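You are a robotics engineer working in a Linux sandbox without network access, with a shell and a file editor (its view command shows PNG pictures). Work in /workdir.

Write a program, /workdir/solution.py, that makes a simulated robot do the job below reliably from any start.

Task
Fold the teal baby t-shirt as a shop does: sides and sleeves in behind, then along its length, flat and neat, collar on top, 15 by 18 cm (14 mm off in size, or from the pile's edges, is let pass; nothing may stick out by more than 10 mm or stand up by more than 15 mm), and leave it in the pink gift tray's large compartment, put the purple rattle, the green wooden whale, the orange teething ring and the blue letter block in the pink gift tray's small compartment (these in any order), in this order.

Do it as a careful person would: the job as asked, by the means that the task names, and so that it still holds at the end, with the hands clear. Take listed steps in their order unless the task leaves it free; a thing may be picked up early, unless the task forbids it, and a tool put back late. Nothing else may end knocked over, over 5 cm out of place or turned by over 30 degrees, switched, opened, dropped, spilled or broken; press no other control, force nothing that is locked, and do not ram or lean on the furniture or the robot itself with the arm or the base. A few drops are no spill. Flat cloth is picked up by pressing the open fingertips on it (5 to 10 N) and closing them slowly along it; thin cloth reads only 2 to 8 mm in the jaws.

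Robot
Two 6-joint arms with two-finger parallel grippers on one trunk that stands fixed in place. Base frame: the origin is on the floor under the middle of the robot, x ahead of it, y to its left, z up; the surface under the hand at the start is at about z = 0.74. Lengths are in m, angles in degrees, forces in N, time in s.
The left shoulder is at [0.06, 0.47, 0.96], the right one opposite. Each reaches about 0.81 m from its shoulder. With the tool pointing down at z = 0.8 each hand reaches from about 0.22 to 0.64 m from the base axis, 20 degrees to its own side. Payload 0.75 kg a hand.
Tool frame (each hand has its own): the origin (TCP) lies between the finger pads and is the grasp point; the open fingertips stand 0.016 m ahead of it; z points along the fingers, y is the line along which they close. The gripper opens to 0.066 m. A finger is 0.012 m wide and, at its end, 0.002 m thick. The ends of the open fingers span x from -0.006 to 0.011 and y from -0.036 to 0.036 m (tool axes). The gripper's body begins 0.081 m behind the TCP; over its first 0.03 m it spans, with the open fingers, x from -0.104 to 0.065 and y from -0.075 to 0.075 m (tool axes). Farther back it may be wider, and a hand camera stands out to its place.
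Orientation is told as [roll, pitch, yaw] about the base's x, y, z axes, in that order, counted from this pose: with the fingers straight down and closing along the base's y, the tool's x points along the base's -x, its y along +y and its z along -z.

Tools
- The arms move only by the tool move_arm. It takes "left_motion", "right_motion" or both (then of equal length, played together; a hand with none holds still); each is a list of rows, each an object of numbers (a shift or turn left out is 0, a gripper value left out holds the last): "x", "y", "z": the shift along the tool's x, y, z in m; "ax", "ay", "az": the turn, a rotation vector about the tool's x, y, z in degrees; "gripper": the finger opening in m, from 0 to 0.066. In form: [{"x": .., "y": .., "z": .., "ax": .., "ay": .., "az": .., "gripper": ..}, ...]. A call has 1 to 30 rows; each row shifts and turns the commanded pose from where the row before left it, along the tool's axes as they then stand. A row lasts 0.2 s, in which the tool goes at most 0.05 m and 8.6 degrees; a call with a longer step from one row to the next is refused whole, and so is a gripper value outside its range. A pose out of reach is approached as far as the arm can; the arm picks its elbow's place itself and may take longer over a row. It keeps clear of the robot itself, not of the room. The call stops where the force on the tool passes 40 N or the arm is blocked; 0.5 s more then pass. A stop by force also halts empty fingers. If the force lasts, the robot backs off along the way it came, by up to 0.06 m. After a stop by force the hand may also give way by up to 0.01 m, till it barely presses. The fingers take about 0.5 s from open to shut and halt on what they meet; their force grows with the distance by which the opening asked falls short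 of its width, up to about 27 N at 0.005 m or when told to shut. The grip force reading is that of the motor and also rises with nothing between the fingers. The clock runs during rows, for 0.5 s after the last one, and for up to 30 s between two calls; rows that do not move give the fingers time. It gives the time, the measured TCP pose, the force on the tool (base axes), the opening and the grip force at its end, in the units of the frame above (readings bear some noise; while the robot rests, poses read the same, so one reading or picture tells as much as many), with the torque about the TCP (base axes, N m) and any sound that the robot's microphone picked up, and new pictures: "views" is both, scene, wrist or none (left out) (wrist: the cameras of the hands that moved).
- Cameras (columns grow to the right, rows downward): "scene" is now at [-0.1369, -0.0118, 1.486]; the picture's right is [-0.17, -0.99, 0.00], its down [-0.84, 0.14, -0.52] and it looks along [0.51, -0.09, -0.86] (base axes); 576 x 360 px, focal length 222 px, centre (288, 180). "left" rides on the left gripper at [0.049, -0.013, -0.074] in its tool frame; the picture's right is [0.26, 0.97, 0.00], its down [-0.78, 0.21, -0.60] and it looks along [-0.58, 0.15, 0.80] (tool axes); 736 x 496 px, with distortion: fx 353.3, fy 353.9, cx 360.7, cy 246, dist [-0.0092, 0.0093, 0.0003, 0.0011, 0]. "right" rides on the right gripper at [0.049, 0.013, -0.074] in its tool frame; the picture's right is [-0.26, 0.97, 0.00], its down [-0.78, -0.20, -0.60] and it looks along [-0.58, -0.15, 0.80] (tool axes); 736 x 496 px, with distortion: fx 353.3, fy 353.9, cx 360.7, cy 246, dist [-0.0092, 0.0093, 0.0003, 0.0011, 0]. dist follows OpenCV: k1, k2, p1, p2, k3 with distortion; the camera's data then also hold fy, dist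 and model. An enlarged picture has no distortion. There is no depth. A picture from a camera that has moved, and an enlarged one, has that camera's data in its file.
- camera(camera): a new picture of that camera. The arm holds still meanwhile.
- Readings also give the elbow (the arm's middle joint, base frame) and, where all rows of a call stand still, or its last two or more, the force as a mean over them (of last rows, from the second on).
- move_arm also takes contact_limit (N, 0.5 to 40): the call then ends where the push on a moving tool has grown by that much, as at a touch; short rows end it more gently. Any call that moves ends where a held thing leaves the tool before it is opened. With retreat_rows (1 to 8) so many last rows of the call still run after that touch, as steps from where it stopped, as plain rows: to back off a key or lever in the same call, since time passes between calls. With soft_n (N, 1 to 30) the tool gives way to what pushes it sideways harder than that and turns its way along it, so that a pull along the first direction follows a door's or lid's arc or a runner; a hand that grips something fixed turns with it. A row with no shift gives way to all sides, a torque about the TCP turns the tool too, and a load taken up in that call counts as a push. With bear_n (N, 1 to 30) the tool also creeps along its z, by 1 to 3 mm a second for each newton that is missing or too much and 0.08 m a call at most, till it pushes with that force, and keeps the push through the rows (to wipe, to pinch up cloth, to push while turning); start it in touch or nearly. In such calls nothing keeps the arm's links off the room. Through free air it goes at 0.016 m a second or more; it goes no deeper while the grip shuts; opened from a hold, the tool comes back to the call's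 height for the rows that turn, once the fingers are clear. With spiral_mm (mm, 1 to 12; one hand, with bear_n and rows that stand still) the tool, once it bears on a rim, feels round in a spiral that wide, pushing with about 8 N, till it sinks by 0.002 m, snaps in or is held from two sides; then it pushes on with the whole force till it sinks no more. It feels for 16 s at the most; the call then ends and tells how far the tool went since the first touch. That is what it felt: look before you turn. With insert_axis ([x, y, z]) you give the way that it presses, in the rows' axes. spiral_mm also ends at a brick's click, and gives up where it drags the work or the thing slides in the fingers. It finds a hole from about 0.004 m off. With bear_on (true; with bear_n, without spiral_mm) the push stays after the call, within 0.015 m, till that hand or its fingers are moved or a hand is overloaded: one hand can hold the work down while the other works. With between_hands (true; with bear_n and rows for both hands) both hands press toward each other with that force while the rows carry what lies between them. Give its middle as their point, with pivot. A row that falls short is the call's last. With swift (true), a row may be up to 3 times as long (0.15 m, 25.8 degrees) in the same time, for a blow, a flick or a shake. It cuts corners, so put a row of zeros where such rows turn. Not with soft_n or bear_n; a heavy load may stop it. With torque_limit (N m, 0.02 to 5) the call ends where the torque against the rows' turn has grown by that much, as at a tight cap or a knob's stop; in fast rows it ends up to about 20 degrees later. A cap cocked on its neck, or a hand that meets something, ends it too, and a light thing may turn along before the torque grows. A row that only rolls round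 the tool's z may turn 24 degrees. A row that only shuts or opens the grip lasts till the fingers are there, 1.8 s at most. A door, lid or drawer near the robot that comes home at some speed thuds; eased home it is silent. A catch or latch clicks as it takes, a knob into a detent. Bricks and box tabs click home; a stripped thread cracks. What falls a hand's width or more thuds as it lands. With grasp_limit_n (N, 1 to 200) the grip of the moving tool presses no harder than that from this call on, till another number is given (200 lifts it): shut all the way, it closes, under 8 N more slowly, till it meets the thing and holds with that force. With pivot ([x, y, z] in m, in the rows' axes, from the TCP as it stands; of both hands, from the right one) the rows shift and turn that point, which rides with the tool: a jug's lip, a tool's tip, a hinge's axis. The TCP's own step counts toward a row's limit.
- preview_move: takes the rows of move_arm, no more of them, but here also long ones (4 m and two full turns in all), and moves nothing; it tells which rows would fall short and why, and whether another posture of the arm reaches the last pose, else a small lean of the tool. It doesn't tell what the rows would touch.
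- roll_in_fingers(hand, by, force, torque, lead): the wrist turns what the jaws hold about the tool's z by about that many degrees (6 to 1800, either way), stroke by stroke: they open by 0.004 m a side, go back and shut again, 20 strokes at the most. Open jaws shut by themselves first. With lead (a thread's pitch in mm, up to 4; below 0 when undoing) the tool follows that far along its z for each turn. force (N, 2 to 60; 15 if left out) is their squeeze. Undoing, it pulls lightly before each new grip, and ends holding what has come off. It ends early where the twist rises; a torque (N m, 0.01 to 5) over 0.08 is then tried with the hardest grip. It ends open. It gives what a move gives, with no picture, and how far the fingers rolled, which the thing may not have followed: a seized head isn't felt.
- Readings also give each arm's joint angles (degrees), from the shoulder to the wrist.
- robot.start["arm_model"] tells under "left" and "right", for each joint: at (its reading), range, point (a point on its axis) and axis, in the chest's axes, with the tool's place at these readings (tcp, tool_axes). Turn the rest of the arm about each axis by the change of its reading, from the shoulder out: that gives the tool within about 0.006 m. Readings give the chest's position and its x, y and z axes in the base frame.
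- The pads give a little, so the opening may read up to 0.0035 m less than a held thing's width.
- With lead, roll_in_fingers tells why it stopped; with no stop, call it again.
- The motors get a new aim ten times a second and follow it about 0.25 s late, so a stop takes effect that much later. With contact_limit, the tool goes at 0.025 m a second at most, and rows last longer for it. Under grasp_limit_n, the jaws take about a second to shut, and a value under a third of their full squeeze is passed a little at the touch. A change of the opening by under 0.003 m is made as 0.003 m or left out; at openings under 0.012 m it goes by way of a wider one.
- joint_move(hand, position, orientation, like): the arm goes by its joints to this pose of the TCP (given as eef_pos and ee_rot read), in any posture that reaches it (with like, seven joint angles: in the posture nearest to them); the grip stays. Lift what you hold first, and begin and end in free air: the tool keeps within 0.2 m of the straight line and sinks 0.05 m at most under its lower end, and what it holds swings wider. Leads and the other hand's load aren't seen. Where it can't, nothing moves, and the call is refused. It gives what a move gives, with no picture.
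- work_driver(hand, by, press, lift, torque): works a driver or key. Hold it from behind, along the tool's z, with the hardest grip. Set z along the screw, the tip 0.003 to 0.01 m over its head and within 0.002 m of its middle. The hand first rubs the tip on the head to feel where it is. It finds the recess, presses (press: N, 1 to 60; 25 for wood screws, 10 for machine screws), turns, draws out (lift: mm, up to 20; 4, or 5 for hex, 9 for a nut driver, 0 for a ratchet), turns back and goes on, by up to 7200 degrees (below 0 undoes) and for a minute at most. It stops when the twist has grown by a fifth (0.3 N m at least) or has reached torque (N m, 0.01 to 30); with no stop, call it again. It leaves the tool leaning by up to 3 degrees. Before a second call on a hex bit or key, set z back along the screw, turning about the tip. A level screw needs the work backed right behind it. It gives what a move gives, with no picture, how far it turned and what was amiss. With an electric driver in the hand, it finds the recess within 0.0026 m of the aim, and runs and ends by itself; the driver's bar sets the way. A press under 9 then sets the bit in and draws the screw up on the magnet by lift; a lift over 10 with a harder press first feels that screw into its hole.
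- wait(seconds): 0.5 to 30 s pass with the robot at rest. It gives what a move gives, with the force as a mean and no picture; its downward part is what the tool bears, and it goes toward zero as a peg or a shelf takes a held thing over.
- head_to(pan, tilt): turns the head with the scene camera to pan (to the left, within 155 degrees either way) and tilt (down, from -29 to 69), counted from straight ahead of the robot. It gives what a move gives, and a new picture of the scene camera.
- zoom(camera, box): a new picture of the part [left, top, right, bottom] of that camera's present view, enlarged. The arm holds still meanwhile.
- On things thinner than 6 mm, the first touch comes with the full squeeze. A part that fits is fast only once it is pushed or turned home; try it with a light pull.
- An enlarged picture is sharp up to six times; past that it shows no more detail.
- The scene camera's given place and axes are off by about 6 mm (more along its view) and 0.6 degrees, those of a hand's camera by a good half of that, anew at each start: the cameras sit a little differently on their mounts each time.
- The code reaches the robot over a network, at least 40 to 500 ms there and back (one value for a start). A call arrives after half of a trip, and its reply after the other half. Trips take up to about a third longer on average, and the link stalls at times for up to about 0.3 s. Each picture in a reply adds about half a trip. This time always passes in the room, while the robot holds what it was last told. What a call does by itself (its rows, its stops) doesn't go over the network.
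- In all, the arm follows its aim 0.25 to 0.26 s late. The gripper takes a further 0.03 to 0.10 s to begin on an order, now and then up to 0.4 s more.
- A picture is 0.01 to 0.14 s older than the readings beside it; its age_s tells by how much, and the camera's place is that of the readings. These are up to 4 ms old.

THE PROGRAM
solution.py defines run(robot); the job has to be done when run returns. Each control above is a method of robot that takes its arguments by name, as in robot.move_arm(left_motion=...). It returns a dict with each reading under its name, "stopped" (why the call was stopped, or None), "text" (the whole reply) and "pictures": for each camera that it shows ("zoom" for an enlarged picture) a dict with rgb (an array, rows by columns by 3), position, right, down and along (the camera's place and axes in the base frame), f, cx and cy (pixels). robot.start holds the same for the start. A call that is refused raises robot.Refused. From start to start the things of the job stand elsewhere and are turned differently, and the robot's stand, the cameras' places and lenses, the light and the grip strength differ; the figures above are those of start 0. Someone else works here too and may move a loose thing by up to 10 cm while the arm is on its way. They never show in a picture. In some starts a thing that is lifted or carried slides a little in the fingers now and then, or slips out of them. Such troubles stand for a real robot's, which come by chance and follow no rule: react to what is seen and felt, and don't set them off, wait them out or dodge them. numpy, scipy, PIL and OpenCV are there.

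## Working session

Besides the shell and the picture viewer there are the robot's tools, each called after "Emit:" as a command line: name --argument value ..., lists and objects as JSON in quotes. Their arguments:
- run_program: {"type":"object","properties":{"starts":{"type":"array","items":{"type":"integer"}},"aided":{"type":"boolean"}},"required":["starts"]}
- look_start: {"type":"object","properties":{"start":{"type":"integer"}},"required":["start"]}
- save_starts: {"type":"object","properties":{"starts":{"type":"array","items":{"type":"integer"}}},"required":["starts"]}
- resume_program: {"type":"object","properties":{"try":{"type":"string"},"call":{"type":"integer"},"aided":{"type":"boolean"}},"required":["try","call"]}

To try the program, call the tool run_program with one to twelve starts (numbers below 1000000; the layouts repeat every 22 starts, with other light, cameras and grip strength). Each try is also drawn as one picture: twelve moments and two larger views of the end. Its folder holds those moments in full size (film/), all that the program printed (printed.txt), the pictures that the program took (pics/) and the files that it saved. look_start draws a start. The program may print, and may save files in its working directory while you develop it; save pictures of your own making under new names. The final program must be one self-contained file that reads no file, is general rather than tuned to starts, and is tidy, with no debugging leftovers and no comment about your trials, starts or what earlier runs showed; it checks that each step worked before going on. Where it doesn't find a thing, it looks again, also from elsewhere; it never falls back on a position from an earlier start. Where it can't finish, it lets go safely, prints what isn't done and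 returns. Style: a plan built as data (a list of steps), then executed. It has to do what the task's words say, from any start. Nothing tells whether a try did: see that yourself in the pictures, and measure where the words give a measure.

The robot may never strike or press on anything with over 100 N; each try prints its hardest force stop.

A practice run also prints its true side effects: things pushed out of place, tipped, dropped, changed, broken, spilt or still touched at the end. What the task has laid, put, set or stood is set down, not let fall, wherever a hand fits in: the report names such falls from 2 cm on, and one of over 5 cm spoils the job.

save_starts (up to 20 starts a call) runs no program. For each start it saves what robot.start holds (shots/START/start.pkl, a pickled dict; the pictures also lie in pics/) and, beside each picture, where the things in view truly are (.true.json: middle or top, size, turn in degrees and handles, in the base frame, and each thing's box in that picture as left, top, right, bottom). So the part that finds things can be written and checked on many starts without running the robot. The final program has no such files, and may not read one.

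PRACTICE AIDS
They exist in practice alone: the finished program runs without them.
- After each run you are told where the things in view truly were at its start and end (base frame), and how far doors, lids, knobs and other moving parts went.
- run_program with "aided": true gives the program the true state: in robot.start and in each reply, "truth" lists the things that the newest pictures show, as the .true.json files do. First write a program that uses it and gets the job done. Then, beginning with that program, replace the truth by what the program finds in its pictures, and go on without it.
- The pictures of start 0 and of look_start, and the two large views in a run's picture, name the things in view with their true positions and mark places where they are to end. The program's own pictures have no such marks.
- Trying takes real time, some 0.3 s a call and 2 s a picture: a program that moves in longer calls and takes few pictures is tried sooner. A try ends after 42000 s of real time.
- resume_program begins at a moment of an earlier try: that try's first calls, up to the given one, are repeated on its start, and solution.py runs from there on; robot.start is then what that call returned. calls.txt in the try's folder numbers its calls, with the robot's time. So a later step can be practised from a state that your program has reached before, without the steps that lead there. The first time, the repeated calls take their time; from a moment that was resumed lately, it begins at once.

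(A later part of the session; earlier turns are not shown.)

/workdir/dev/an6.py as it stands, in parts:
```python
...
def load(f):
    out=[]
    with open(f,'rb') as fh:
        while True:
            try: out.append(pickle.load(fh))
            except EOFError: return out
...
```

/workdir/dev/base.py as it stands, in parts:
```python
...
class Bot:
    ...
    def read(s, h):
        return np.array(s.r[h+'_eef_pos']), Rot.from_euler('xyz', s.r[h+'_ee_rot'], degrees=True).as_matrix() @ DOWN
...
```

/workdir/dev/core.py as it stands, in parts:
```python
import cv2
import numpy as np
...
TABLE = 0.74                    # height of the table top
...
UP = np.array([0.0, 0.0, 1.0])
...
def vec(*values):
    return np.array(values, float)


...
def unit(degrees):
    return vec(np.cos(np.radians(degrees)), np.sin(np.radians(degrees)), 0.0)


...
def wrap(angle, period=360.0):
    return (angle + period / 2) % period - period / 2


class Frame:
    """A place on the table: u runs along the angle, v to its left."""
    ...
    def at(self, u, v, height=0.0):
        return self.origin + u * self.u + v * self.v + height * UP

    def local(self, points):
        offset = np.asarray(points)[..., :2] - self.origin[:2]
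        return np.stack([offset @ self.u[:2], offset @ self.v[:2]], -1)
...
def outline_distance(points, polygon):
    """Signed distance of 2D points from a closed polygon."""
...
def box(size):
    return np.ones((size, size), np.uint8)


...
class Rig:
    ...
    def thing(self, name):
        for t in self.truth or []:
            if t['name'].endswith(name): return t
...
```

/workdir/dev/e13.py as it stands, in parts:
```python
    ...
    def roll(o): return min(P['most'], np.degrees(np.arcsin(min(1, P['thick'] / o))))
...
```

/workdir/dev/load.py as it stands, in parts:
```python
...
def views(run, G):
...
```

View /workdir/tmp/b.png

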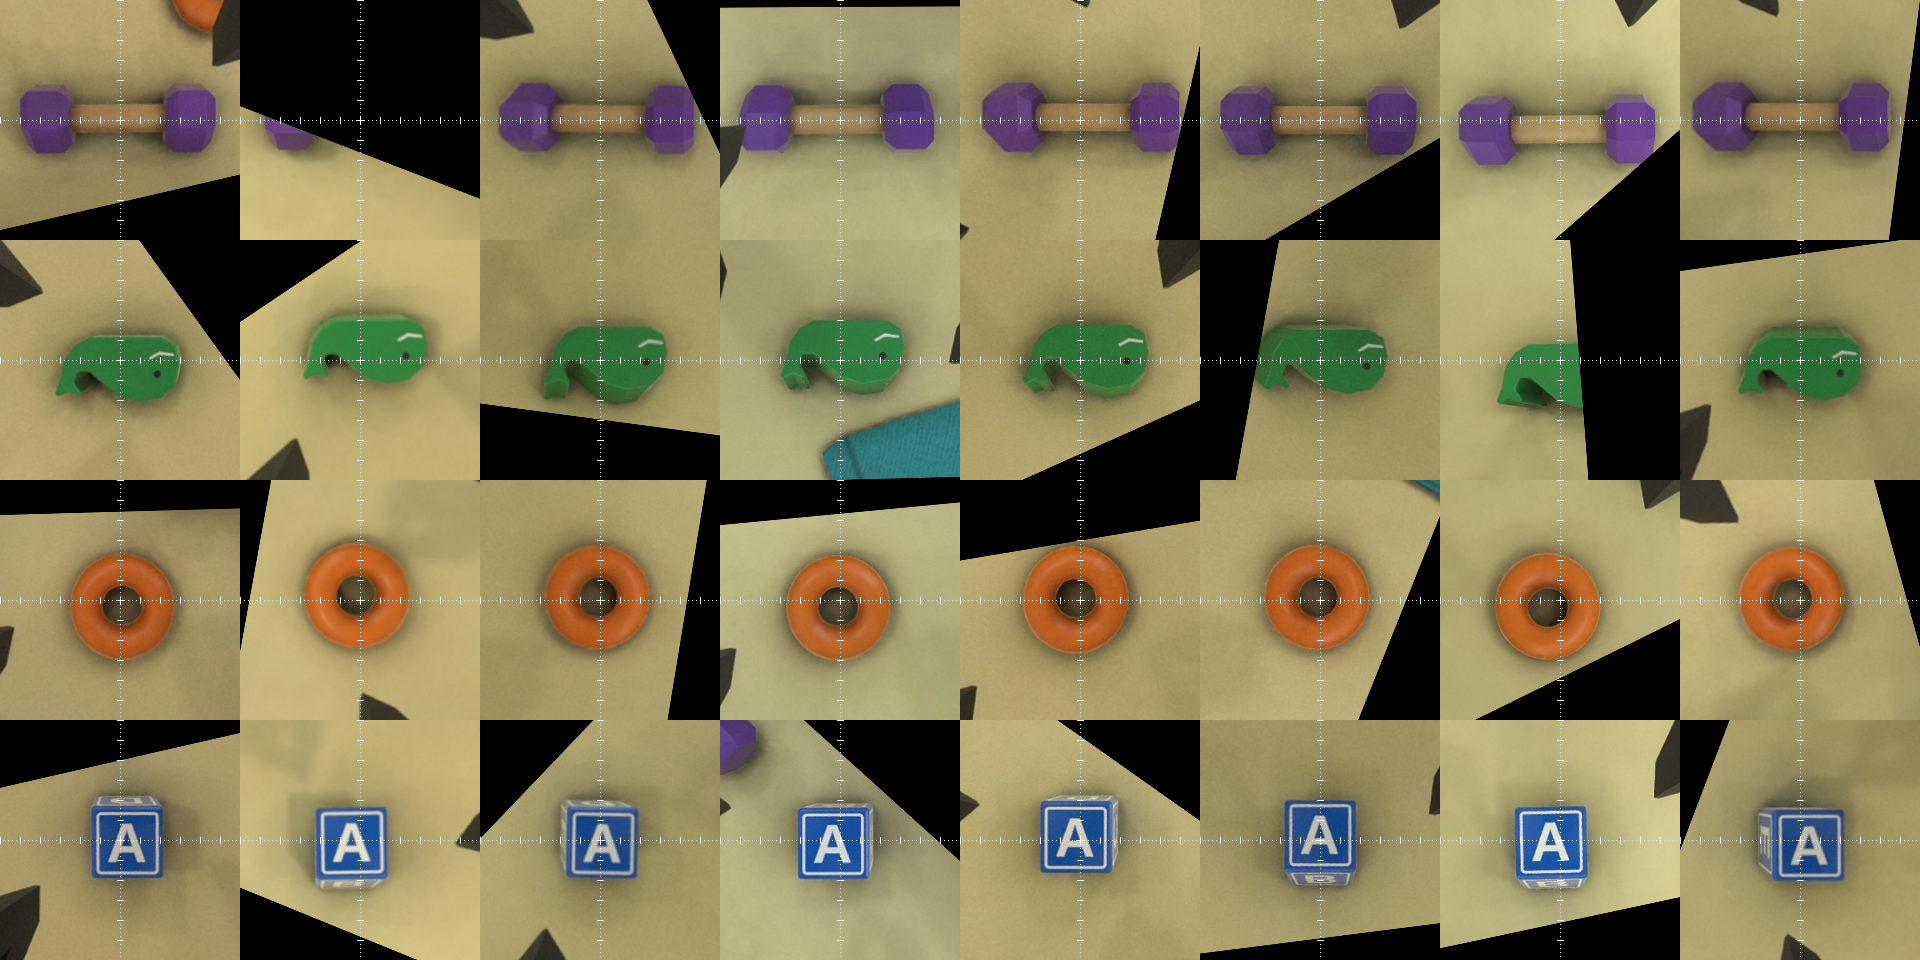

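```bash
cd /workdir; cat > dev/things.py <<'E'


# ------------------------------------------------------- the tray and toys

def prism(outline, height):
    return np.array([(u, v, z) for u, v in outline for z in (0, height)])


def rectangle(near, far, half_width):
    return np.array([(near, -half_width), (far, -half_width), (far, half_width), (near, half_width)])


def balls(centres, radius):
    """Points on balls that rest on the ground."""
    sphere = [np.cos(rise) * unit(around) + np.sin(rise) * UP
              for around in range(0, 360, 30) for rise in np.radians([-60, -30, 0, 30, 60])]
    return np.concatenate([vec(u, v, radius) + radius * np.array(sphere) for u, v in centres])


@dataclass(eq=False)
class Thing:
    """A rigid thing. Its frame has the origin under the place to grip and u along its length."""
    name: str
    hues: tuple         # OpenCV hue: middle and half range
    saturation: int     # the least
    shapes: list        # its corner points, for each way that it can lie
    period: float       # it can be gripped again after this turn
    width: float = 0    # between the jaws
    grip: float = 0     # height of the fingertips
    place: tuple = ()   # in the tray's frame


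RIM, FLOOR = 0.05, 0.004
TRAY_OUTLINE = rectangle(-0.111, 0.225, 0.095)      # the origin is the middle of the large compartment
LARGE, SMALL = rectangle(-0.107, 0.107, 0.092), rectangle(0.109, 0.223, 0.092)
WHALE = np.array([(0.023, 0.004), (0.018, 0.012), (0.009, 0.016), (-0.022, 0.016), (-0.032, 0.008), (-0.04, -0.013),
                  (-0.03, -0.016), (0.003, -0.016), (0.015, -0.012), (0.022, -0.005)])
TRAY = Thing("pink gift tray", (174, 12), 62, [prism(TRAY_OUTLINE, RIM)], 360)
TOYS = [
    Thing("purple rattle", (139, 14), 80, [balls([(-0.033, 0), (0.033, 0)], 0.0168)], 180, 0.015, 0.005,
          (0.166, -0.06)),
    Thing("green wooden whale", (61, 12), 105, [prism(WHALE, 0.02), prism(WHALE * (1, -1), 0.02)], 180, 0.032, 0.005,
          (0.166, -0.014)),
    Thing("orange teething ring", (12, 4), 150, [balls([0.018 * unit(a)[:2] for a in range(0, 360, 30)], 0.008)], 15,
          0.052, 0.003, (0.143, 0.044)),
    Thing("blue letter block", (109, 7), 80, [prism(rectangle(-0.018, 0.018, 0.018), 0.036)], 90, 0.036, 0.012,
          (0.197, 0.046)),
]


def inside(points, polygon):
    """How far 2D points lie inside a polygon; negative outside."""
    contour = np.asarray(polygon, np.float32)
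    return np.array([cv2.pointPolygonTest(contour, (float(u), float(v)), True) for u, v in np.atleast_2d(points)])


def colour_mask(view, thing):
    hue, saturation, value = cv2.split(cv2.cvtColor(cv2.GaussianBlur(view.rgb, (0, 0), 0.7), cv2.COLOR_RGB2HSV))
    mask = (abs(wrap(hue - float(thing.hues[0]), 180)) <= thing.hues[1]) & (saturation > thing.saturation)
    return (mask & (value > 55)).astype(np.uint8)


def blob(view, thing):
    """The pixels of the largest patch of the thing's colour on the table, and of the patches close to it."""
    mask = colour_mask(view, thing)
    solid = cv2.morphologyEx(cv2.morphologyEx(mask, cv2.MORPH_CLOSE, box(3)), cv2.MORPH_OPEN, box(3))
    _, labels, stats, centres = cv2.connectedComponentsWithStats(solid)
    if len(centres) < 2:
        return None
    points = view.points(centres[1:], TABLE + 0.015)
    areas = stats[1:, 4] * ((points - view.place) @ view.axes[:, 2] / view.focal[0]) ** 2
    areas *= (points[:, 1] > -0.56) & (np.hypot(points[:, 0], points[:, 1]) < 1.05) & (stats[1:, 4] > 12)
    if areas.max() < 0.0002:
        return None
    close = np.linalg.norm(points - points[areas.argmax()], axis=1) < np.ptp(thing.shapes[0][:, 0])
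    return np.argwhere(np.isin(labels, 1 + np.flatnonzero(close & (areas > 0.05 * areas.max()))))[:, ::-1]


def locate(view, thing, floor=0.0):
    """The thing's frame and the share of its outline that the picture confirms, or (None, 0)."""
    pixels = blob(view, thing)
    if pixels is None:
        return None, 0
    hull = cv2.convexHull(pixels.astype(np.float32))[:, 0]
    hull = np.vstack([hull, hull[:1]])
    along = np.concatenate([[0], np.cumsum(np.linalg.norm(np.diff(hull, axis=0), axis=1))])
    outline = np.column_stack([np.interp(np.linspace(0, along[-1], 60, False), along, side) for side in hull.T])
    hsv = cv2.cvtColor(cv2.GaussianBlur(view.rgb, (0, 0), 1.2), cv2.COLOR_RGB2HSV)
    robot = cv2.morphologyEx(((hsv[..., 2] < 85) & (hsv[..., 1] < 75)).astype(np.uint8), cv2.MORPH_OPEN, box(7))
    robot[[0, -1]], robot[:, [0, -1]] = 1, 1
    outline = outline[cv2.dilate(robot, box(9))[tuple(np.round(outline).astype(int).T[::-1])] == 0]
    if len(outline) < 12:
        return None, 0
    middle = view.points(pixels.mean(0), TABLE + floor + thing.shapes[0][:, 2].mean())[0]
    scale = 0.002 * view.focal[0] / ((middle - view.place) @ view.axes[:, 2])

    def silhouette(state, shape):
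        frame = Frame(*state)
        corners = frame.at(0, 0, floor) + shape @ np.stack([frame.u, frame.v, UP])
        return cv2.convexHull(view.pixels(corners).astype(np.float32))[:, 0].astype(float)

    fits = [(least_squares(lambda s: outline_distance(outline, silhouette(s, shape)) / scale,
                           vec(*(middle - shape[:, 0].mean() * unit(angle))[:2], angle), x_scale=[0.01, 0.01, 10],
                           diff_step=None, jac=lambda s: np.column_stack([
                               (outline_distance(outline, silhouette(s + step, shape)) - outline_distance(outline, silhouette(s, shape))) / scale / step.sum()
                               for step in np.diag([2e-4, 2e-4, 0.2])]), loss="soft_l1", max_nfev=15), shape)
            for shape in thing.shapes for angle in np.arange(1, 360 if len(thing.shapes) > 1 else min(thing.period, 180), 45)]
    fit, shape = min(fits, key=lambda pair: pair[0].cost)
    length = cv2.arcLength(silhouette(fit.x, shape).astype(np.float32), True)
    return Frame(*fit.x[:2], wrap(fit.x[2])), np.sum(abs(fit.fun) < 2) / 60 * min(1, along[-1] / length)
E
sed -i 's/^import cv2$/from dataclasses import dataclass, field\n\nimport cv2/' dev/core.py
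python3 - <<'E'
import sys,time; sys.path.insert(0,'dev')
G={'__name__':'__main__'}; exec(open('dev/core.py').read()+open('dev/things.py').read(),G); from load import *
for th,key in zip(G['TOYS']+[G['TRAY']],['ratt','whal','ring','lett','tray']):
  for r in sorted(glob.glob('runs/020_*')):
    T=pickle.load(open(r+'/truth.pkl','rb')); o=''
    t=T[th.name] if key!='tray' else T["pink gift tray's large compartment"]
    c=np.array(t.get('centre',t.get('top'))); yaw=t['yaw']+(90 if key=='tray' else 0)
    if key=='whal': c=c+0.009*G['unit'](yaw)
    for v in views(r,G):
        if v.tag[:4]==key or v.tag=='all' or (v.tag=='toys' and key!='tray'):
            t0=time.time(); f,q=G['locate'](v,th)
            o+=' | %s '%v.tag+('none' if f is None else '%s %4d q%.2f'%(np.round((f.origin-c)[:2]*1000).astype(int),G['wrap'](f.angle-yaw,360 if key in('whal','tray') else th.period),q))
    print(r[9:],o,'%.2fs'%(time.time()-t0))
E
```

```text
start1  | all [4 7]   -1 q0.61 | toys [3 7]    0 q0.99 | ratt [4 8]    0 q1.00 | ratt_l [1 1]    0 q1.00 0.06s
start12  | all [-21 -33]   62 q0.16 | toys [-18 -36]   66 q0.21 | ratt [-15 -36]   66 q0.25 | ratt_l [-15 -21]   37 q0.08 0.06s
start15  | all [3 0]    1 q0.73 | toys [3 0]    0 q0.98 | ratt [2 0]   -1 q1.00 | ratt_l [ 1 -1]    0 q0.95 0.06s
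start16  | all [3 2]    0 q0.97 | toys [3 2]    0 q0.99 | ratt [3 2]    0 q0.95 | ratt_l [ 1 -1]    0 q0.95 0.05s
start2  | all [ 0 -1]    0 q0.94 | toys [ 0 -1]    0 q1.00 | ratt [ 0 -2]    0 q1.00 | ratt_l [ 0 -2]    0 q0.93 0.06s
start21  | all [2 3]   -2 q0.72 | toys [2 3]    0 q0.98 | ratt [1 2]    0 q1.00 | ratt_l [0 0]    0 q1.00 0.06s
start6  | all [1 6]   -3 q0.72 | toys [0 6]    0 q0.97 | ratt [0 5]    1 q1.00 | ratt_l [-4  3]    0 q0.93 0.05s
start9  | all [6 2]    0 q0.95 | toys [5 1]    0 q1.00 | ratt [5 1]   -1 q0.98 | ratt_l [5 0]    0 q1.00 0.05s
start1  | all [12  7]    6 q0.65 | toys [22  2] -177 q0.84 | whal [9 7]   -2 q0.96 | whal_l [4 4]   -3 q0.98 0.15s
start12  | all [-7 -4]   -8 q0.55 | toys [-2  0]    7 q0.67 | whal [-1  3]   -3 q0.95 | whal_l [-3  5]   -1 q0.97 0.17s
start15  | all [10  4]  -34 q0.54 | toys [6 1]   15 q0.71 | whal [ 6 -1]    0 q0.94 | whal_l [ 3 -2]   -2 q0.97 0.18s
start16  | all [7 4]   -8 q0.77 | toys [7 3]    2 q0.83 | whal [7 1]   -3 q0.96 | whal_l [5 0]   -2 q0.98 0.17s
start2  | all [8 3]    0 q0.51 | toys [ 4 -1]  -12 q0.85 | whal [ 4 -2]   -2 q0.96 | whal_l [ 3 -3]   -1 q0.99 0.17s
start21  | all [ 3 -2]  171 q0.46 | toys [ 2 -1]   -6 q0.67 | whal [7 0]   -4 q0.95 | whal_l [3 0]   -2 q0.81 0.18s
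start6  | all [13  6]   -1 q0.38 | toys [7 6]    0 q0.72 | whal [4 6]   -1 q0.96 | whal_l [-1  8]   -3 q0.46 0.17s
start9  | all [ 4 -3]  -18 q0.57 | toys [ 6 -1]   -4 q0.78 | whal [7 2]   -4 q0.96 | whal_l [5 1]   -4 q0.97 0.17s
start1  | all [5 5]    1 q0.99 | toys [5 5]    2 q1.00 | ring [5 6]    1 q1.00 | ring_l [3 2]    4 q1.00 0.03s
start12  | all [-1  1]    1 q1.00 | toys [-2  1]    0 q1.00 | ring [-1  1]   -4 q1.00 | ring_l [-2  1]    6 q1.00 0.04s
start15  | all [4 0]    5 q0.99 | toys [4 0]    4 q1.00 | ring [4 0]    3 q1.00 | ring_l [ 2 -1]   -6 q1.00 0.03s
start16  | all [5 1]    6 q0.95 | toys [5 1]    3 q0.98 | ring [5 1]    7 q0.99 | ring_l [4 0]    5 q1.00 0.04s
start2  | all [ 2 -1]   -7 q0.99 | toys [ 2 -1]    0 q1.00 | ring [ 2 -1]    7 q1.00 | ring_l [-1 -2]    0 q1.00 0.04s
start21  | all [3 2]   -4 q1.00 | toys [3 1]    3 q1.00 | ring [3 1]    6 q1.00 | ring_l [2 0]   -5 q1.00 0.03s
start6  | all [3 6]   -5 q0.96 | toys [3 6]   -2 q1.00 | ring [3 7]   -2 q1.00 | ring_l [-2  7]   -4 q1.00 0.04s
start9  | all [5 1]   -5 q1.00 | toys [4 1]    2 q1.00 | ring [5 1]   -4 q1.00 | ring_l [ 4 -1]    1 q1.00 0.04s
start1  | all [18 18]   39 q0.29 | toys [10 11]   36 q0.44 | lett [ 8 10]   14 q0.79 | lett_l [5 4]    0 q0.75 0.03s
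start12  | all none | toys [14 18]    0 q0.34 | lett [-2  3]    3 q0.71 | lett_l [-1  5]    1 q0.70 0.03s
start15  | all [28 20]  -17 q0.37 | toys [8 4]  -16 q0.48 | lett [5 1]  -11 q0.83 | lett_l [5 0]    2 q0.60 0.03s
start16  | all [10  7]   -8 q0.43 | toys [5 2]   -5 q0.68 | lett [5 2]   -4 q0.92 | lett_l [5 0]    0 q0.92 0.03s
start2  | all [19 14]   -7 q0.40 | toys [4 1]   -7 q0.52 | lett [3 0]   -6 q0.91 | lett_l [ 3 -2]   -1 q0.91 0.03s
start21  | all [28 20]   24 q0.27 | toys [7 3]   24 q0.32 | lett [4 3]   17 q0.68 | lett_l [8 1]    0 q0.73 0.03s
start6  | all none | toys [8 8]   20 q0.30 | lett [2 7]   14 q0.76 | lett_l [2 5]    1 q0.93 0.03s
start9  | all [15 12]    8 q0.25 | toys [10  7]    8 q0.48 | lett [8 3]    5 q0.90 | lett_l [11  4]   -2 q0.67 0.03s
start1  | all [ 8 -6]    0 q0.99 | tray [ 8 -5]    0 q1.00 0.05s
start12  | all [117   1]  179 q0.72 | tray [ 5 -3]    0 q0.70 0.04s
start15  | all [ 2 -6]    0 q0.96 | tray [ 2 -6]    0 q0.96 0.05s
start16  | all [121  10]  179 q0.98 | tray [ 8 -3]    0 q0.99 0.05s
start2  | all [ 4 -4]    0 q0.98 | tray [ 4 -4]    0 q0.94 0.04s
start21  | all [117 -24] -179 q0.95 | tray [117 -23] -179 q0.80 0.04s
start6  | all [121  13]  179 q0.96 | tray [120  14] -179 q0.99 0.05s
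start9  | all [ 7 -3]    0 q0.99 | tray [ 6 -3]    0 q0.99 0.04s
```

```bash
cd /workdir; python3 - <<'E'
s=open('dev/things.py').read()
a=s.index('def colour_mask'); s=s[:a]+'''def colour_mask(view, thing):
    """Pixels of the thing's colour, with the paler ones of its hue right beside them."""
    hue, saturation, value = cv2.split(cv2.cvtColor(cv2.GaussianBlur(view.rgb, (0, 0), 0.7), cv2.COLOR_RGB2HSV))
    hued = abs(wrap(hue - float(thing.hues[0]), 180)) <= thing.hues[1]
    strong = (hued & (saturation > thing.saturation[0]) & (value > 55)).astype(np.uint8)
    return strong | (cv2.dilate(strong, box(9)) & hued & (saturation > thing.saturation[1]) & (value > 90))


def blob(view, thing):
    """The pixels of the largest patch of the thing's colour on the table, and of the patches close to it."""
    mask = cv2.morphologyEx(cv2.morphologyEx(colour_mask(view, thing), cv2.MORPH_CLOSE, box(3)), cv2.MORPH_OPEN, box(3))
    count, labels, stats, centres = cv2.connectedComponentsWithStats(mask)
    if count < 2:
        return None
    points = view.points(centres[1:], TABLE + 0.015)
    areas = stats[1:, 4] * ((points - view.place) @ view.axes[:, 2] / view.focal[0]) ** 2
    areas *= (points[:, 1] > -0.56) & (np.hypot(points[:, 0], points[:, 1]) < 1.05) & (stats[1:, 4] > 12)
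    if areas.max() < 0.0002:
        return None
    close = np.linalg.norm(points - points[areas.argmax()], axis=1) < np.ptp(thing.shapes[0][:, 0])
    return np.argwhere(np.isin(labels, 1 + np.flatnonzero(close & (areas > 0.05 * areas.max()))))[:, ::-1]


def hull(points):
    return points[cv2.convexHull(points.astype(np.float32), returnPoints=False)[:, 0]].astype(float)


def perimeter(polygon):
    return np.cumsum([0, *np.linalg.norm(np.roll(polygon, -1, 0) - polygon, axis=1)])


def unhidden(view, pixels):
    """Those of the pixels that border neither on the robot nor on the picture's edge."""
    hsv = cv2.cvtColor(cv2.GaussianBlur(view.rgb, (0, 0), 1.2), cv2.COLOR_RGB2HSV)
    robot = cv2.morphologyEx(((hsv[..., 2] < 85) & (hsv[..., 1] < 75)).astype(np.uint8), cv2.MORPH_OPEN, box(7))
    robot[[0, -1]], robot[:, [0, -1]] = 1, 1
    col, row = np.round(pixels).astype(int).T
    return pixels[cv2.dilate(robot, box(9))[row, col] == 0]


def locate(view, thing, floor=0.0):
    """The thing's frame and the share of its silhouette that the picture confirms, or (None, 0)."""
    pixels = blob(view, thing)
    if pixels is None:
        return None, 0
    seen = hull(pixels)
    marks = perimeter(seen)
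    outline = unhidden(view, np.column_stack(
        [np.interp(np.linspace(0, marks[-1], 60, False), marks, [*side, side[0]]) for side in seen.T]))
    if len(outline) < 12:
        return None, 0
    middle = view.points(pixels.mean(0), TABLE + floor + thing.shapes[0][:, 2].mean())[0]
    scale = 0.002 * view.focal[0] / ((middle - view.place) @ view.axes[:, 2])

    def silhouette(state, shape):
        return hull(view.pixels(Frame(*state).carry(shape) + floor * UP))

    def fit(shape, angle):
        guess = vec(*(middle - shape[:, 0].mean() * unit(angle))[:2], angle)
        return least_squares(lambda state: outline_distance(outline, silhouette(state, shape)) / scale, guess,
                             x_scale=[0.01, 0.01, 10], loss="soft_l1", max_nfev=15)

    turns = np.arange(0, 360 if len(thing.shapes) > 1 else thing.period, 45)
    best, shape = min(((fit(shape, angle), shape) for shape in thing.shapes for angle in turns),
                      key=lambda pair: pair[0].cost)
    whole = min(1, marks[-1] / perimeter(silhouette(best.x, shape))[-1])
    return Frame(*best.x[:2], wrap(best.x[2])), whole * np.sum(abs(best.fun) < 2) / 60


def locate_tray(view):
    """As locate, with the divider telling the tray's ends apart."""
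    tray, share = locate(view, TRAY)
    if tray is None:
        return None, 0
    pink = colour_mask(view, TRAY)

    def divider(frame):
        pixels = view.pixels([frame.at(0.108, v, 0.04) for v in np.linspace(-0.06, 0.06, 13)])
        col, row = np.clip(np.round(pixels), 0, vec(*pink.shape[::-1]) - 1).astype(int).T
        return pink[row, col].mean()

    turned = Frame(*tray.at(2 * TRAY_OUTLINE[:, 0].mean(), 0)[:2], wrap(tray.angle + 180))
    return max(tray, turned, key=divider), share
'''
s=s.replace("    saturation: int     # the least\n","    saturation: tuple   # the least, for its colour and for pale parts\n")
s=s.replace("(174, 12), 62, [prism(TRAY_OUTLINE, RIM)], 360)","(174, 12), (62, 62), [prism(TRAY_OUTLINE, RIM)], 180)").replace("(139, 14), 80,","(139, 14), (80, 80),").replace("(61, 12), 105,","(61, 12), (105, 105),").replace("(12, 4), 150,","(12, 4), (150, 150),").replace("(109, 7), 80,","(109, 8), (80, 30),")
open('dev/things.py','w').write(s)
s=open('dev/core.py').read()
s=s.replace('''    def local(self, points):''','''    def carry(self, points):
        """The base coordinates of points given as rows of u, v and, if they have one, height."""
        return self.origin + points @ np.stack([self.u, self.v, UP])[:points.shape[1]]

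    def local(self, points):''')
open('dev/core.py','w').write(s)
E
cat > dev/t1.py <<'E'
import sys,time; sys.path.insert(0,'dev')
G={'__name__':'__main__'}; exec(open('dev/core.py').read()+open('dev/things.py').read(),G); from load import *
for th,key in list(zip(G['TOYS']+[G['TRAY']],['ratt','whal','ring','lett','tray']))[3:]:
  for r in sorted(glob.glob('runs/020_*')):
    T=pickle.load(open(r+'/truth.pkl','rb')); o=''
    t=T[th.name] if key!='tray' else T["pink gift tray's large compartment"]
    c=np.array(t.get('centre',t.get('top'))); yaw=t['yaw']+(90 if key=='tray' else 0)
    if key=='whal': c=c+0.009*G['unit'](yaw)
    for v in views(r,G):
        if v.tag[:4]==key or v.tag=='all' or (v.tag=='toys' and key!='tray'):
            t0=time.time(); f,q=G['locate'](v,th) if key!='tray' else G['locate_tray'](v)
            o+=' | %s '%v.tag+('none' if f is None else '%s %4d q%.2f'%(np.round((f.origin-c)[:2]*1000).astype(int),G['wrap'](f.angle-yaw,360 if key in('whal','tray') else th.period),q))
    print(r[9:],o,'%.2fs'%(time.time()-t0))
E
python3 dev/t1.py; cat runs/014_start114/log.txt | cut -c1-250 | head -30;  cat runs/015_start114/log.txt | cut -c1-330
```

```text
start1  | all [12 14]   30 q0.47 | toys [10 13]   24 q0.62 | lett [ 9 11]    5 q0.94 | lett_l [4 4]    0 q0.94 0.02s
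start12  | all [12 14]    3 q0.48 | toys [1 4]    1 q0.62 | lett [-2  2]    1 q0.87 | lett_l [-2  4]    2 q0.92 0.02s
start15  | all [13  9]  -16 q0.53 | toys [7 4]  -13 q0.63 | lett [5 2]  -10 q0.88 | lett_l [4 1]    0 q0.91 0.03s
start16  | all [5 3]   -4 q0.76 | toys [5 2]   -3 q0.86 | lett [5 2]   -1 q0.94 | lett_l [5 0]    0 q0.94 0.02s
start2  | all [5 2]   -7 q0.50 | toys [3 1]   -7 q0.77 | lett [3 0]   -3 q0.92 | lett_l [ 3 -2]    0 q0.93 0.02s
start21  | all [10  6]   24 q0.42 | toys [5 4]   21 q0.55 | lett [5 4]   12 q0.87 | lett_l [5 1]    0 q0.92 0.02s
start6  | all [7 9]   20 q0.43 | toys [4 8]   17 q0.63 | lett [4 8]    9 q0.93 | lett_l [1 5]    1 q0.94 0.02s
start9  | all [10  6]    6 q0.50 | toys [9 5]    6 q0.74 | lett [8 4]    3 q0.93 | lett_l [9 2]    0 q0.90 0.02s
start1  | all [ 8 -6]    0 q0.99 | tray [ 8 -5]    0 q1.00 0.04s
start12  | all [ 4 -3]    0 q0.72 | tray [ 5 -3]    0 q0.70 0.04s
start15  | all [ 2 -6]    0 q0.96 | tray [ 2 -6]    0 q0.96 0.04s
start16  | all [ 8 -3]    0 q0.98 | tray [ 8 -3]    0 q0.99 0.04s
start2  | all [ 4 -4]    0 q0.98 | tray [ 4 -4]    0 q0.94 0.04s
start21  | all [ 4 -4]    0 q0.95 | tray [ 4 -4]    0 q0.80 0.03s
start6  | all [8 0]    0 q0.96 | tray [7 0]    0 q0.99 0.04s
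start9  | all [ 7 -3]    0 q0.99 | tray [ 6 -3]    0 q0.99 0.04s
# strip Frame(0.2807, 0.0574, -11.5) 0.9528662420382166
lower     w3 t128.5 | l [301 119 782] e[1 3 1] r[0 0 0] F[-3  4  4] o29.3 g0 | r [277   1 786] e[0 1 5] r[0 0 0] F[-1 -3  3] o29.3 g0 
lower     w4 t129.5 | l [300 117 765] e[0 1 0] r[0 0 0] F[-3  4  4] o29.3 g0 | r [278   2 772] e[2 3 7] r[0 0 0] F[1 2 4] o29.3 g0 
lower     w7 t130.4 | l [300 114 755] e[ 0 -1  1] r[0 0 0] F[-4  4  4] o29.3 g0 | r [277   1 760] e[1 1 6] r[0 0 0] F[0 0 4] o29.3 g0 
press     w16 t132.0 | l [301 114 748] e[ 2 -4  6] r[-1  0  0] F[-5  7 12] o29.5 g1 | r [276   0 748] e[1 4 8] r[ 1 -1  0] F[1 3 6] o29.0 g0 
press     w23 t133.2 | l [301 114 748] e[ 5 -8  9] r[-1 -1  1] F[-5  5 17] o29.4 g1 | r [276   0 748] e[ 4 11 14] r[ 3 -1  0] F[3 9 6] o28.9 g0 
pinch     w45 t136.2 | l [301 112 748] e[ 4 -9  9] r[-1 -1  0] F[-4  5 15] o3.2 g31 | r [276  -4 748] e[ 4  7 14] r[ 2 -1  0] F[1 3 8] o3.2 g33 
fold_leng w58 t137.9 | l [313 116 771] e[-5  4 -9] r[1 1 0] F[-1 -2 -6] o3.2 g30 | r [289  -8 770] e[ -5  -4 -10] r[-1  1  0] F[ 0  1 -4] o3.1 g33 
# lifted Frame(0.2589, 0.0595, -11.0) 1.0
# tilts [32, 28]
carry_ove w65 t139.1 | l [314 114 789] e[ -4   3 -10] r[1 0 0] F[ 0 -3 -5] o3.2 g30 | r [291  -7 788] e[ -4  -3 -11] r[-1  0  0] F[ 0  0 -6] o3.1 g33 
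carry_ove w96 t143.8 | l [583  49 764] e[-3 -2  0] r[0 0 0] F[-12   8   4] o3.2 g31 | r [558 -63 766] e[-5  2  2] r[0 0 0] F[-11  -7   4] o3.2 g33 
settle    w102 t144.6 | l [586  51 765] e[1 0 1] r[0 0 0] F[-16   9   4] o3.2 g30 | r [563 -63 766] e[0 2 2] r[0 0 0] F[-13  -7   3] o3.2 g33 
fold_leng w143 t150.8 | l [589  52 765] e[3 1 1] r[0 0 0] F[-12   7   3] o30.2 g0 | r [565 -65 764] e[2 0 0] r[0 0 0] F[-6 -3  2] o30.2 g0 
fold_leng w152 t152.1 | l [585  69 815] e[  0   3 -19] r[1 1 0] F[11 -6 -6] o30.2 g0 | r [564 -81 819] e[  1  -1 -15] r[0 1 0] F[16  8 -4] o30.2 g0 
fold_leng w154 t155.7 | l [302 457 968] e[ 2 -3 -2] r[-1  0  0] F[7 0 1] o30.2 g0 | r [ 298 -460  968] e[-2  0 -2] r[1 0 0] F[6 0 1] o30.2 g0 
# pack Frame(0.4473, 0.0186, -7.8) end skew 3.7 len [-0.003  0.179] wid [-0.078  0.079] {'name': 'teal baby t-shirt', 'centre': [0.518, 0.009, 0.752], 'corners': [[0.603, -0.075, 0.758], [0.616, 0.071, 0.76], [0.459, 0.088, 0.765], [0.441, -0.054, 0.
# lean 9.875641567255041
lower     w156 t159.9 | r [457  16 783] e[-1 -1  0] r[0 0 0] F[-7 -8  2] o42.3 g0 
lower     w157 t160.8 | r [459  19 771] e[1 2 4] r[0 0 0] F[0 1 3] o42.3 g0 
lower     w159 t161.8 | r [458  19 761] e[0 2 5] r[0 0 0] F[0 1 3] o42.3 g0 
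press     w170 t163.4 | r [457  17 748] e[1 3 7] r[1 0 0] F[-1 -2  3] o42.3 g0 
press     w182 t164.8 | r [456  16 745] e[ 5  6 15] r[ 1 -1  0] F[-6 -8  9] o42.3 g0 
pinch     w264 t171.8 | r [461  13 747] e[10  4 17] r[ 2 -1  0] F[ 3  2 10] o7.2 g16 
lay_in    w306 t176.1 | r [509   8 910] e[ -3  -2 -22] r[-1  2  0] F[ 9  8 -2] o6.8 g14 
lay_in    w348 t181.6 | r [ 375 -393  971] e[ 2  0 -4] r[1 1 0] F[ 7  0 -1] o6.6 g14 
lay_in    w359 t183.5 | r [ 361 -395  917] e[-2  0  2] r[1 0 0] F[1 0 3] o6.6 g13 
settle    w365 t184.2 | r [ 362 -395  914] e[-1  1 -1] r[1 0 0] F[-1  0  3] o6.6 g14 
lay_in    w406 t189.9 | r [ 508 -361  755] e[-1  1 -1] r[1 0 0] F[-7 -2  4] o6.8 g14 
lay_in    w420 t191.5 | r [ 508 -359  754] e[-1  3 -2] r[1 1 0] F[-7 -1  3] o39.6 g0 
# pack Frame(0.4472, 0.0185, -7.9) end skew 3.3 len [-0.004  0.179] wid [-0.078  0.079] {'name': 'teal baby t-shirt', 'centre': [0.518, 0.009, 0.752], 'corners': [[0.603, -0.075, 0.758], [0.616, 0.071, 0.76], [0.459, 0.088, 0.765], [0.441, -0.054, 0.744]], 'top_z': 0.778, 'own_corners': [[0.612, -0.044, 0.745], [0.619, 0.038, 0.
lower     w3 t160.7 | l [528  25 791] e[ 0  5 -1] r[1 0 0] F[-12  10   1] o66.0 g0 
lower     w4 t161.9 | l [529  20 772] e[1 0 0] r[0 0 0] F[-12  10   2] o66.0 g0 
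press     w15 t163.8 | l [530  18 753] e[ 5 -4  8] r[ 0 -1  0] F[ 1 -1  6] o66.0 g0 
press     w25 t165.1 | l [530  19 752] e[ 6 -6 12] r[-1 -1  0] F[-9  9  9] o66.0 g0 
slide_pac w53 t168.3 | l [451 124 749] e[  4 -11   3] r[ 0 -1  0] F[ 8 -8  6] o66.0 g0 
slide_pac w59 t169.0 | l [450 129 749] e[  2 -13   3] r[ 0 -1  0] F[ 8 -9  5] o66.0 g0 
slide_pac w67 t170.6 | l [447 137 816] e[ -3   5 -16] r[1 1 0] F[ 0  0 -5] o66.0 g0 
slide_pac w69 t173.2 | l [299 459 967] e[-1 -1 -3] r[0 0 0] F[7 0 1] o66.0 g0 
# pack Frame(0.3634, 0.1259, -0.3) end skew 2.2 len [-0.002  0.178] wid [-0.079  0.079] {'name': 'teal baby t-shirt', 'centre': [0.438, 0.125, 0.752], 'corners': [[0.369, 0.052, 0.745], [0.533, 0.052, 0.758], [0.528, 0.198, 0.76], [0.369, 0.195, 0.766]], 'top_z': 0.777, 'own_corners': [[0.538, 0.083, 0.745], [0.534, 0.166, 0.747
lower     w70 t175.5 | r [ 488 -459  819] e[-6  3 -1] r[1 1 0] F[-6  0  2] o30.2 g0 
lower     w71 t176.5 | r [ 493 -460  798] e[-1  2 -2] r[1 1 0] F[-6  0  1] o30.2 g0 
lower     w72 t177.7 | r [ 496 -461  769] e[ 2  1 -1] r[1 1 0] F[-2  0  2] o30.2 g0 
drag_tray w73 t180.3 | r [ 497 -461  769] e[ 4  0 -1] r[1 0 0] F[-2  0  2] o2.6 g17 
drag_tray w79 t185.4 | r [ 433 -184  771] e[ 3 -6  1] r[0 0 0] F[-8 -5  2] o2.6 g16 
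settle    w80 t186.2 | r [ 431 -179  771] e[ 1 -1  1] r[ 0  0 -1] F[-6 -6  0] o2.6 g16 
drag_tray w81 t187.3 | r [ 431 -178  771] e[1 1 1] r[0 0 0] F[-7 -5  1] o23.7 g0 
drag_tray w81 t188.9 | r [ 429 -179  849] e[ -1  -1 -11] r[-1  1  0] F[ 0  0 -5] o23.7 g0 
drag_tray w83 t191.3 | r [ 303 -458  968] e[ 3  2 -2] r[1 0 0] F[ 5 -1  1] o23.7 g0 
# Frame(0.4530, -0.3750, 13.0) Frame(0.4090, -0.0830, -1.0)
# tilts [31, 31]
lower     w86 t195.8 | l [374 178 787] e[1 2 3] r[0 0 0] F[-2  2  3] o40.0 g0 | r [372  73 785] e[-1 -3  1] r[-1  0  0] F[-6 -8  2] o39.6 g0 
lower     w90 t196.8 | l [374 177 771] e[1 1 3] r[-1  0  0] F[-3  3  4] o40.0 g0 | r [373  75 769] e[ 0 -1  1] r[0 0 0] F[-5 -9  3] o39.6 g0 
lower     w96 t197.8 | l [373 175 760] e[-1  0  3] r[0 0 0] F[-3  3  4] o40.0 g0 | r [373  77 759] e[0 1 2] r[0 0 0] F[-6 -9  3] o39.6 g0 
press     w110 t199.4 | l [373 174 750] e[ 1 -4  5] r[-1 -1  0] F[-3  3  8] o40.0 g0 | r [374  77 751] e[ 3  5 10] r[1 0 0] F[-3 -4  5] o39.6 g0 
press     w125 t200.7 | l [373 174 750] e[ 4 -7  9] r[-1 -1  0] F[-2  2 12] o40.2 g0 | r [373  76 749] e[ 7 11 17] r[ 2 -1  0] F[0 2 8] o39.6 g1 
pinch     w161 t203.3 | l [377 174 752] e[ 8 -7 11] r[-1 -2  0] F[-1  1 11] o7.9 g23 | r [374  76 751] e[ 7 11 19] r[ 2 -1  0] F[-1 -1 10] o7.5 g24 
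lay_in    w210 t207.1 | l [379 177 919] e[ -5   1 -11] r[1 1 0] F[ 1 -1 -6] o7.2 g22 | r [379  74 911] e[ -4  -1 -19] r[-1  1  0] F[ 0  2 -6] o6.8 g21 
lay_in    w236 t210.2 | l [274 -27 956] e[-1  4 -4] r[ 0 -1  0] F[-5  8 -1] o7.2 g22 | r [ 273 -130  958] e[ 0  0 -2] r[0 0 0] F[4 6 0] o6.8 g21 
lay_in    w247 t211.6 | l [277 -31 912] e[ 2 -1  2] r[ 0 -1  0] F[ 0 -2  2] o7.2 g22 | r [ 272 -131  916] e[-1  0  6] r[1 0 0] F[1 0 3] o6.8 g22 
lay_in    w282 t215.3 | l [398 -31 808] e[-2  2 -2] r[1 0 0] F[-7  8  1] o7.2 g21 | r [ 392 -133  811] e[-6  0  1] r[0 1 0] F[-6 -3  2] o6.8 g21 
lay_in    w315 t217.8 | l [465 -38 761] e[-3 -4  4] r[0 0 0] F[-11  10   6] o7.4 g22 | r [ 460 -129  760] e[-6  5  3] r[1 0 0] F[-9 -3  5] o6.8 g21 
settle    w326 t218.6 | l [467 -37 761] e[-1 -3  4] r[0 0 0] F[-12   8   6] o7.4 g22 | r [ 466 -132  761] e[0 2 4] r[1 0 0] F[-8 -2  6] o6.8 g22 
lay_in    w353 t221.2 | l [472 -33 760] e[4 1 3] r[0 0 0] F[-5  3  4] o39.6 g0 | r [ 470 -137  759] e[ 4 -3  2] r[0 0 0] F[-6 -2  4] o39.8 g0 
lay_in    w365 t223.6 | l [471 -25 836] e[  1   9 -24] r[2 1 0] F[ 1 -1 -6] o39.6 g0 | r [ 469 -140  846] e[  0  -6 -14] r[0 2 0] F[ 0  0 -4] o39.8 g0 
lay_in    w367 t226.9 | l [302 460 965] e[ 2  0 -5] r[-1  0  0] F[6 0 1] o39.6 g0 | r [ 300 -458  967] e[ 0  2 -3] r[1 0 0] F[7 0 0] o39.8 g0 
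# {'name': 'teal baby t-shirt', 'centre': [0.419, -0.086, 0.756], 'corners': [[0.482, -0.156, 0.77], [0.491, -0.017, 0.761], [0.334, -0.013, 0.764], [0.346, -0.168, 0.748]], 'top_z': 0.779, 'own_corners': [[0.345, -0.157, 0.758], [0.338, -0.032, 0.752], [0.404, -0.138, 0.759], [0.395, -0.042, 0.753]], 'lies_open': 0.28, 'neck': 
lower     w369 t229.9 | r [ 422 -174  823] e[-2  0  3] r[0 0 0] F[-4 -4  2] o29.8 g0 
lower     w370 t230.8 | r [ 424 -174  802] e[0 1 2] r[0 0 0] F[-4 -3  2] o29.8 g0 
lower     w371 t232.0 | r [ 427 -172  776] e[3 2 6] r[1 0 0] F[2 2 2] o29.8 g0 
drag_tray w379 t234.5 | r [ 427 -174  774] e[3 1 4] r[1 0 0] F[0 0 3] o2.6 g17 
drag_tray w393 t239.4 | r [ 494 -454  772] e[0 7 2] r[1 0 0] F[-7  2  6] o2.6 g17 
settle    w395 t240.2 | r [ 493 -456  772] e[0 6 2] r[1 0 1] F[-4  3  6] o2.6 g18 
drag_tray w398 t241.2 | r [ 493 -466  770] e[ 0 -5  0] r[1 0 0] F[-3  0  3] o23.7 g0 
drag_tray w399 t242.8 | r [ 489 -467  845] e[ -5  -5 -15] r[1 2 0] F[ 0  0 -4] o23.7 g0 
drag_tray w400 t244.5 | r [ 301 -461  967] e[ 1 -1 -3] r[1 0 0] F[6 0 1] o23.7 g0 
# Frame(0.4490, -0.3700, 14.0)
# {'name': 'teal baby t-shirt', 'centre': [0.462, -0.372, 0.756], 'corners': [[0.412, -0.471, 0.749], [0.542, -0.423, 0.77], [0.515, -0.286, 0.76], [0.36, -0.323, 0.764]], 'top_z': 0.78, 'own_corners': [[0.409, -0.461, 0.759], [0.37, -0.341, 0.752], [0.462, -0.426, 0.758], [0.428, -0.335, 0.753]], 'lies_open': 0.28, 'neck': [0.3
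```

```bash
cd /workdir; grep -h -o '| [lr] .* g[0-9]* [a-zA-Z].*' runs/*/log.txt | sed 's/.* g[0-9]* //' | sed 's/[0-9.]\+/N/g' | sort | uniq -c | sort -rn | head -20; tail -5 runs/012_start70/log.txt | cut -c1-400; tail -5 runs/012_start70/printed.txt; python3 -c "
import pickle
f=open('/workdir/runs/015_start114/trace.pkl','rb'); r=pickle.load(f); print(r[1])"
```

```text
     42 stopped in row N (left hand): the force on the tool passed its limit at N N (the readings are from after the stop); the commanded pose is now the measured one
      4 stopped in row N (left hand): the arm was blocked (arm near the other arm); the commanded pose is now the measured one
      3 stopped in row N (right hand): the held thing left the tool; the commanded pose is now the measured one
      3 stopped in row N (left hand): the held thing left the tool; the commanded pose is now the measured one
      2 stopped in row N (left hand): the arm was blocked (hand on the other arm); the commanded pose is now the measured one
      1 stopped in row N (left hand): the arm was blocked; the commanded pose is now the measured one
lower     w499 t105.7 | r [ 458 -165  756] e[ 0 -1  5] r[1 1 0] F[-2 -2  3] o20.1 g0 | l [274 -63 752] e[0 0 1] r[ 0 -1  0] F[-5 12  2] o19.7 g0 
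press     w524 t107.9 | r [ 458 -165  742] e[ 6  4 10] r[ 2 -1  0] F[0 0 7] o20.2 g1 | l [274 -64 743] e[ 5 -6 14] r[-1 -1  0] F[-5 15 14] o19.6 g0 
pinch     w644 t115.0 | r [ 458 -165  742] e[ 5  4 10] r[ 2 -1  0] F[ 0  0 10] o2.2 g33 | l [275 -65 743] e[ 6 -7 14] r[-1 -1  0] F[ 0  1 14] o3.6 g5 
# tilts [4, 5] [48, 0]
carry_ove w682 t117.4 | r [ 451 -164  761] e[ -7  -2 -12] r[0 2 0] F[ 2  1 -5] o2.2 g32 | l [274 -60 746] e[ -1   4 -16] r[2 0 0] F[  4 -13  -4] o1.9 g33 
           ~~~~~~~~~~~~^^
Refused: row 8 steps farther than a row can; nothing moved
{'stopped': None, 'text': "time: 160.7\nleft_eef_pos: [0.5277, 0.0265, 0.8056]\nleft_ee_rot: [1.4, -19.6, -54.9]\nleft_contact_force: [-11.5, 10.1, 1.0]\nleft_wrist_torque: [0.17, 0.05, 0.0]\nleft_opening: 0.066\nleft_grasp_force: 0.0\nleft_joint angles: [42.6, 58.5, 0.0, 45.4, 3.3, 56.7, -13.4]\nleft_elbow: [0.271, 0.2761, 1.0661]\nright_eef_pos: [0.2991, -0.4533, 0.9852]\nright_ee_rot: [5.2, -1.0, 1.7]\nright_contact_force: [5.4, -0.1, 0.0]\nright_wrist_torque: [0.02, -0.16, -0.03]\nright_opening: 0.0302\nright_grasp_force: 0.0\nright_joint angles: [-0.3, -21.3, 0.0, 126.2, 5.4, 74.4, -3.5]\nright_elbow: [0.006, -0.4701, 1.261]\nleft joints allow a turn about the tool's z of: [160.0, -180.0]\nchest position: [-0.0001, 0.0001, 0.9601]\nchest axes: [[1.0, 0.0, 0.0], [0.0, 1.0, 0.0], [0.0, 0.0, 1.0]]\nhead pan, tilt: [-0.1, 51.9]", 'time': 160.7, 'left_eef_pos': [0.5277, 0.0265, 0.8056], 'left_ee_rot': [1.4, -19.6, -54.9], 'left_contact_force': [-11.5, 10.1, 1.0], 'left_wrist_torque': [0.17, 0.05, 0.0], 'left_opening': 0.066, 'left_grasp_force': 0.0, 'left_joint angles': [42.6, 58.5, 0.0, 45.4, 3.3, 56.7, -13.4], 'left_elbow': [0.271, 0.2761, 1.0661], 'right_eef_pos': [0.2991, -0.4533, 0.9852], 'right_ee_rot': [5.2, -1.0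, 1.7], 'right_contact_force': [5.4, -0.1, 0.0], 'right_wrist_torque': [0.02, -0.16, -0.03], 'right_opening': 0.0302, 'right_grasp_force': 0.0, 'right_joint angles': [-0.3, -21.3, 0.0, 126.2, 5.4, 74.4, -3.5], 'right_elbow': [0.006, -0.4701, 1.261], "left joints allow a turn about the tool's z of": [160.0, -180.0], 'chest position': [-0.0001, 0.0001, 0.9601], 'chest axes': [[1.0, 0.0, 0.0], [0.0, 1.0, 0.0], [0.0, 0.0, 1.0]], 'head pan, tilt': [-0.1, 51.9]}
```

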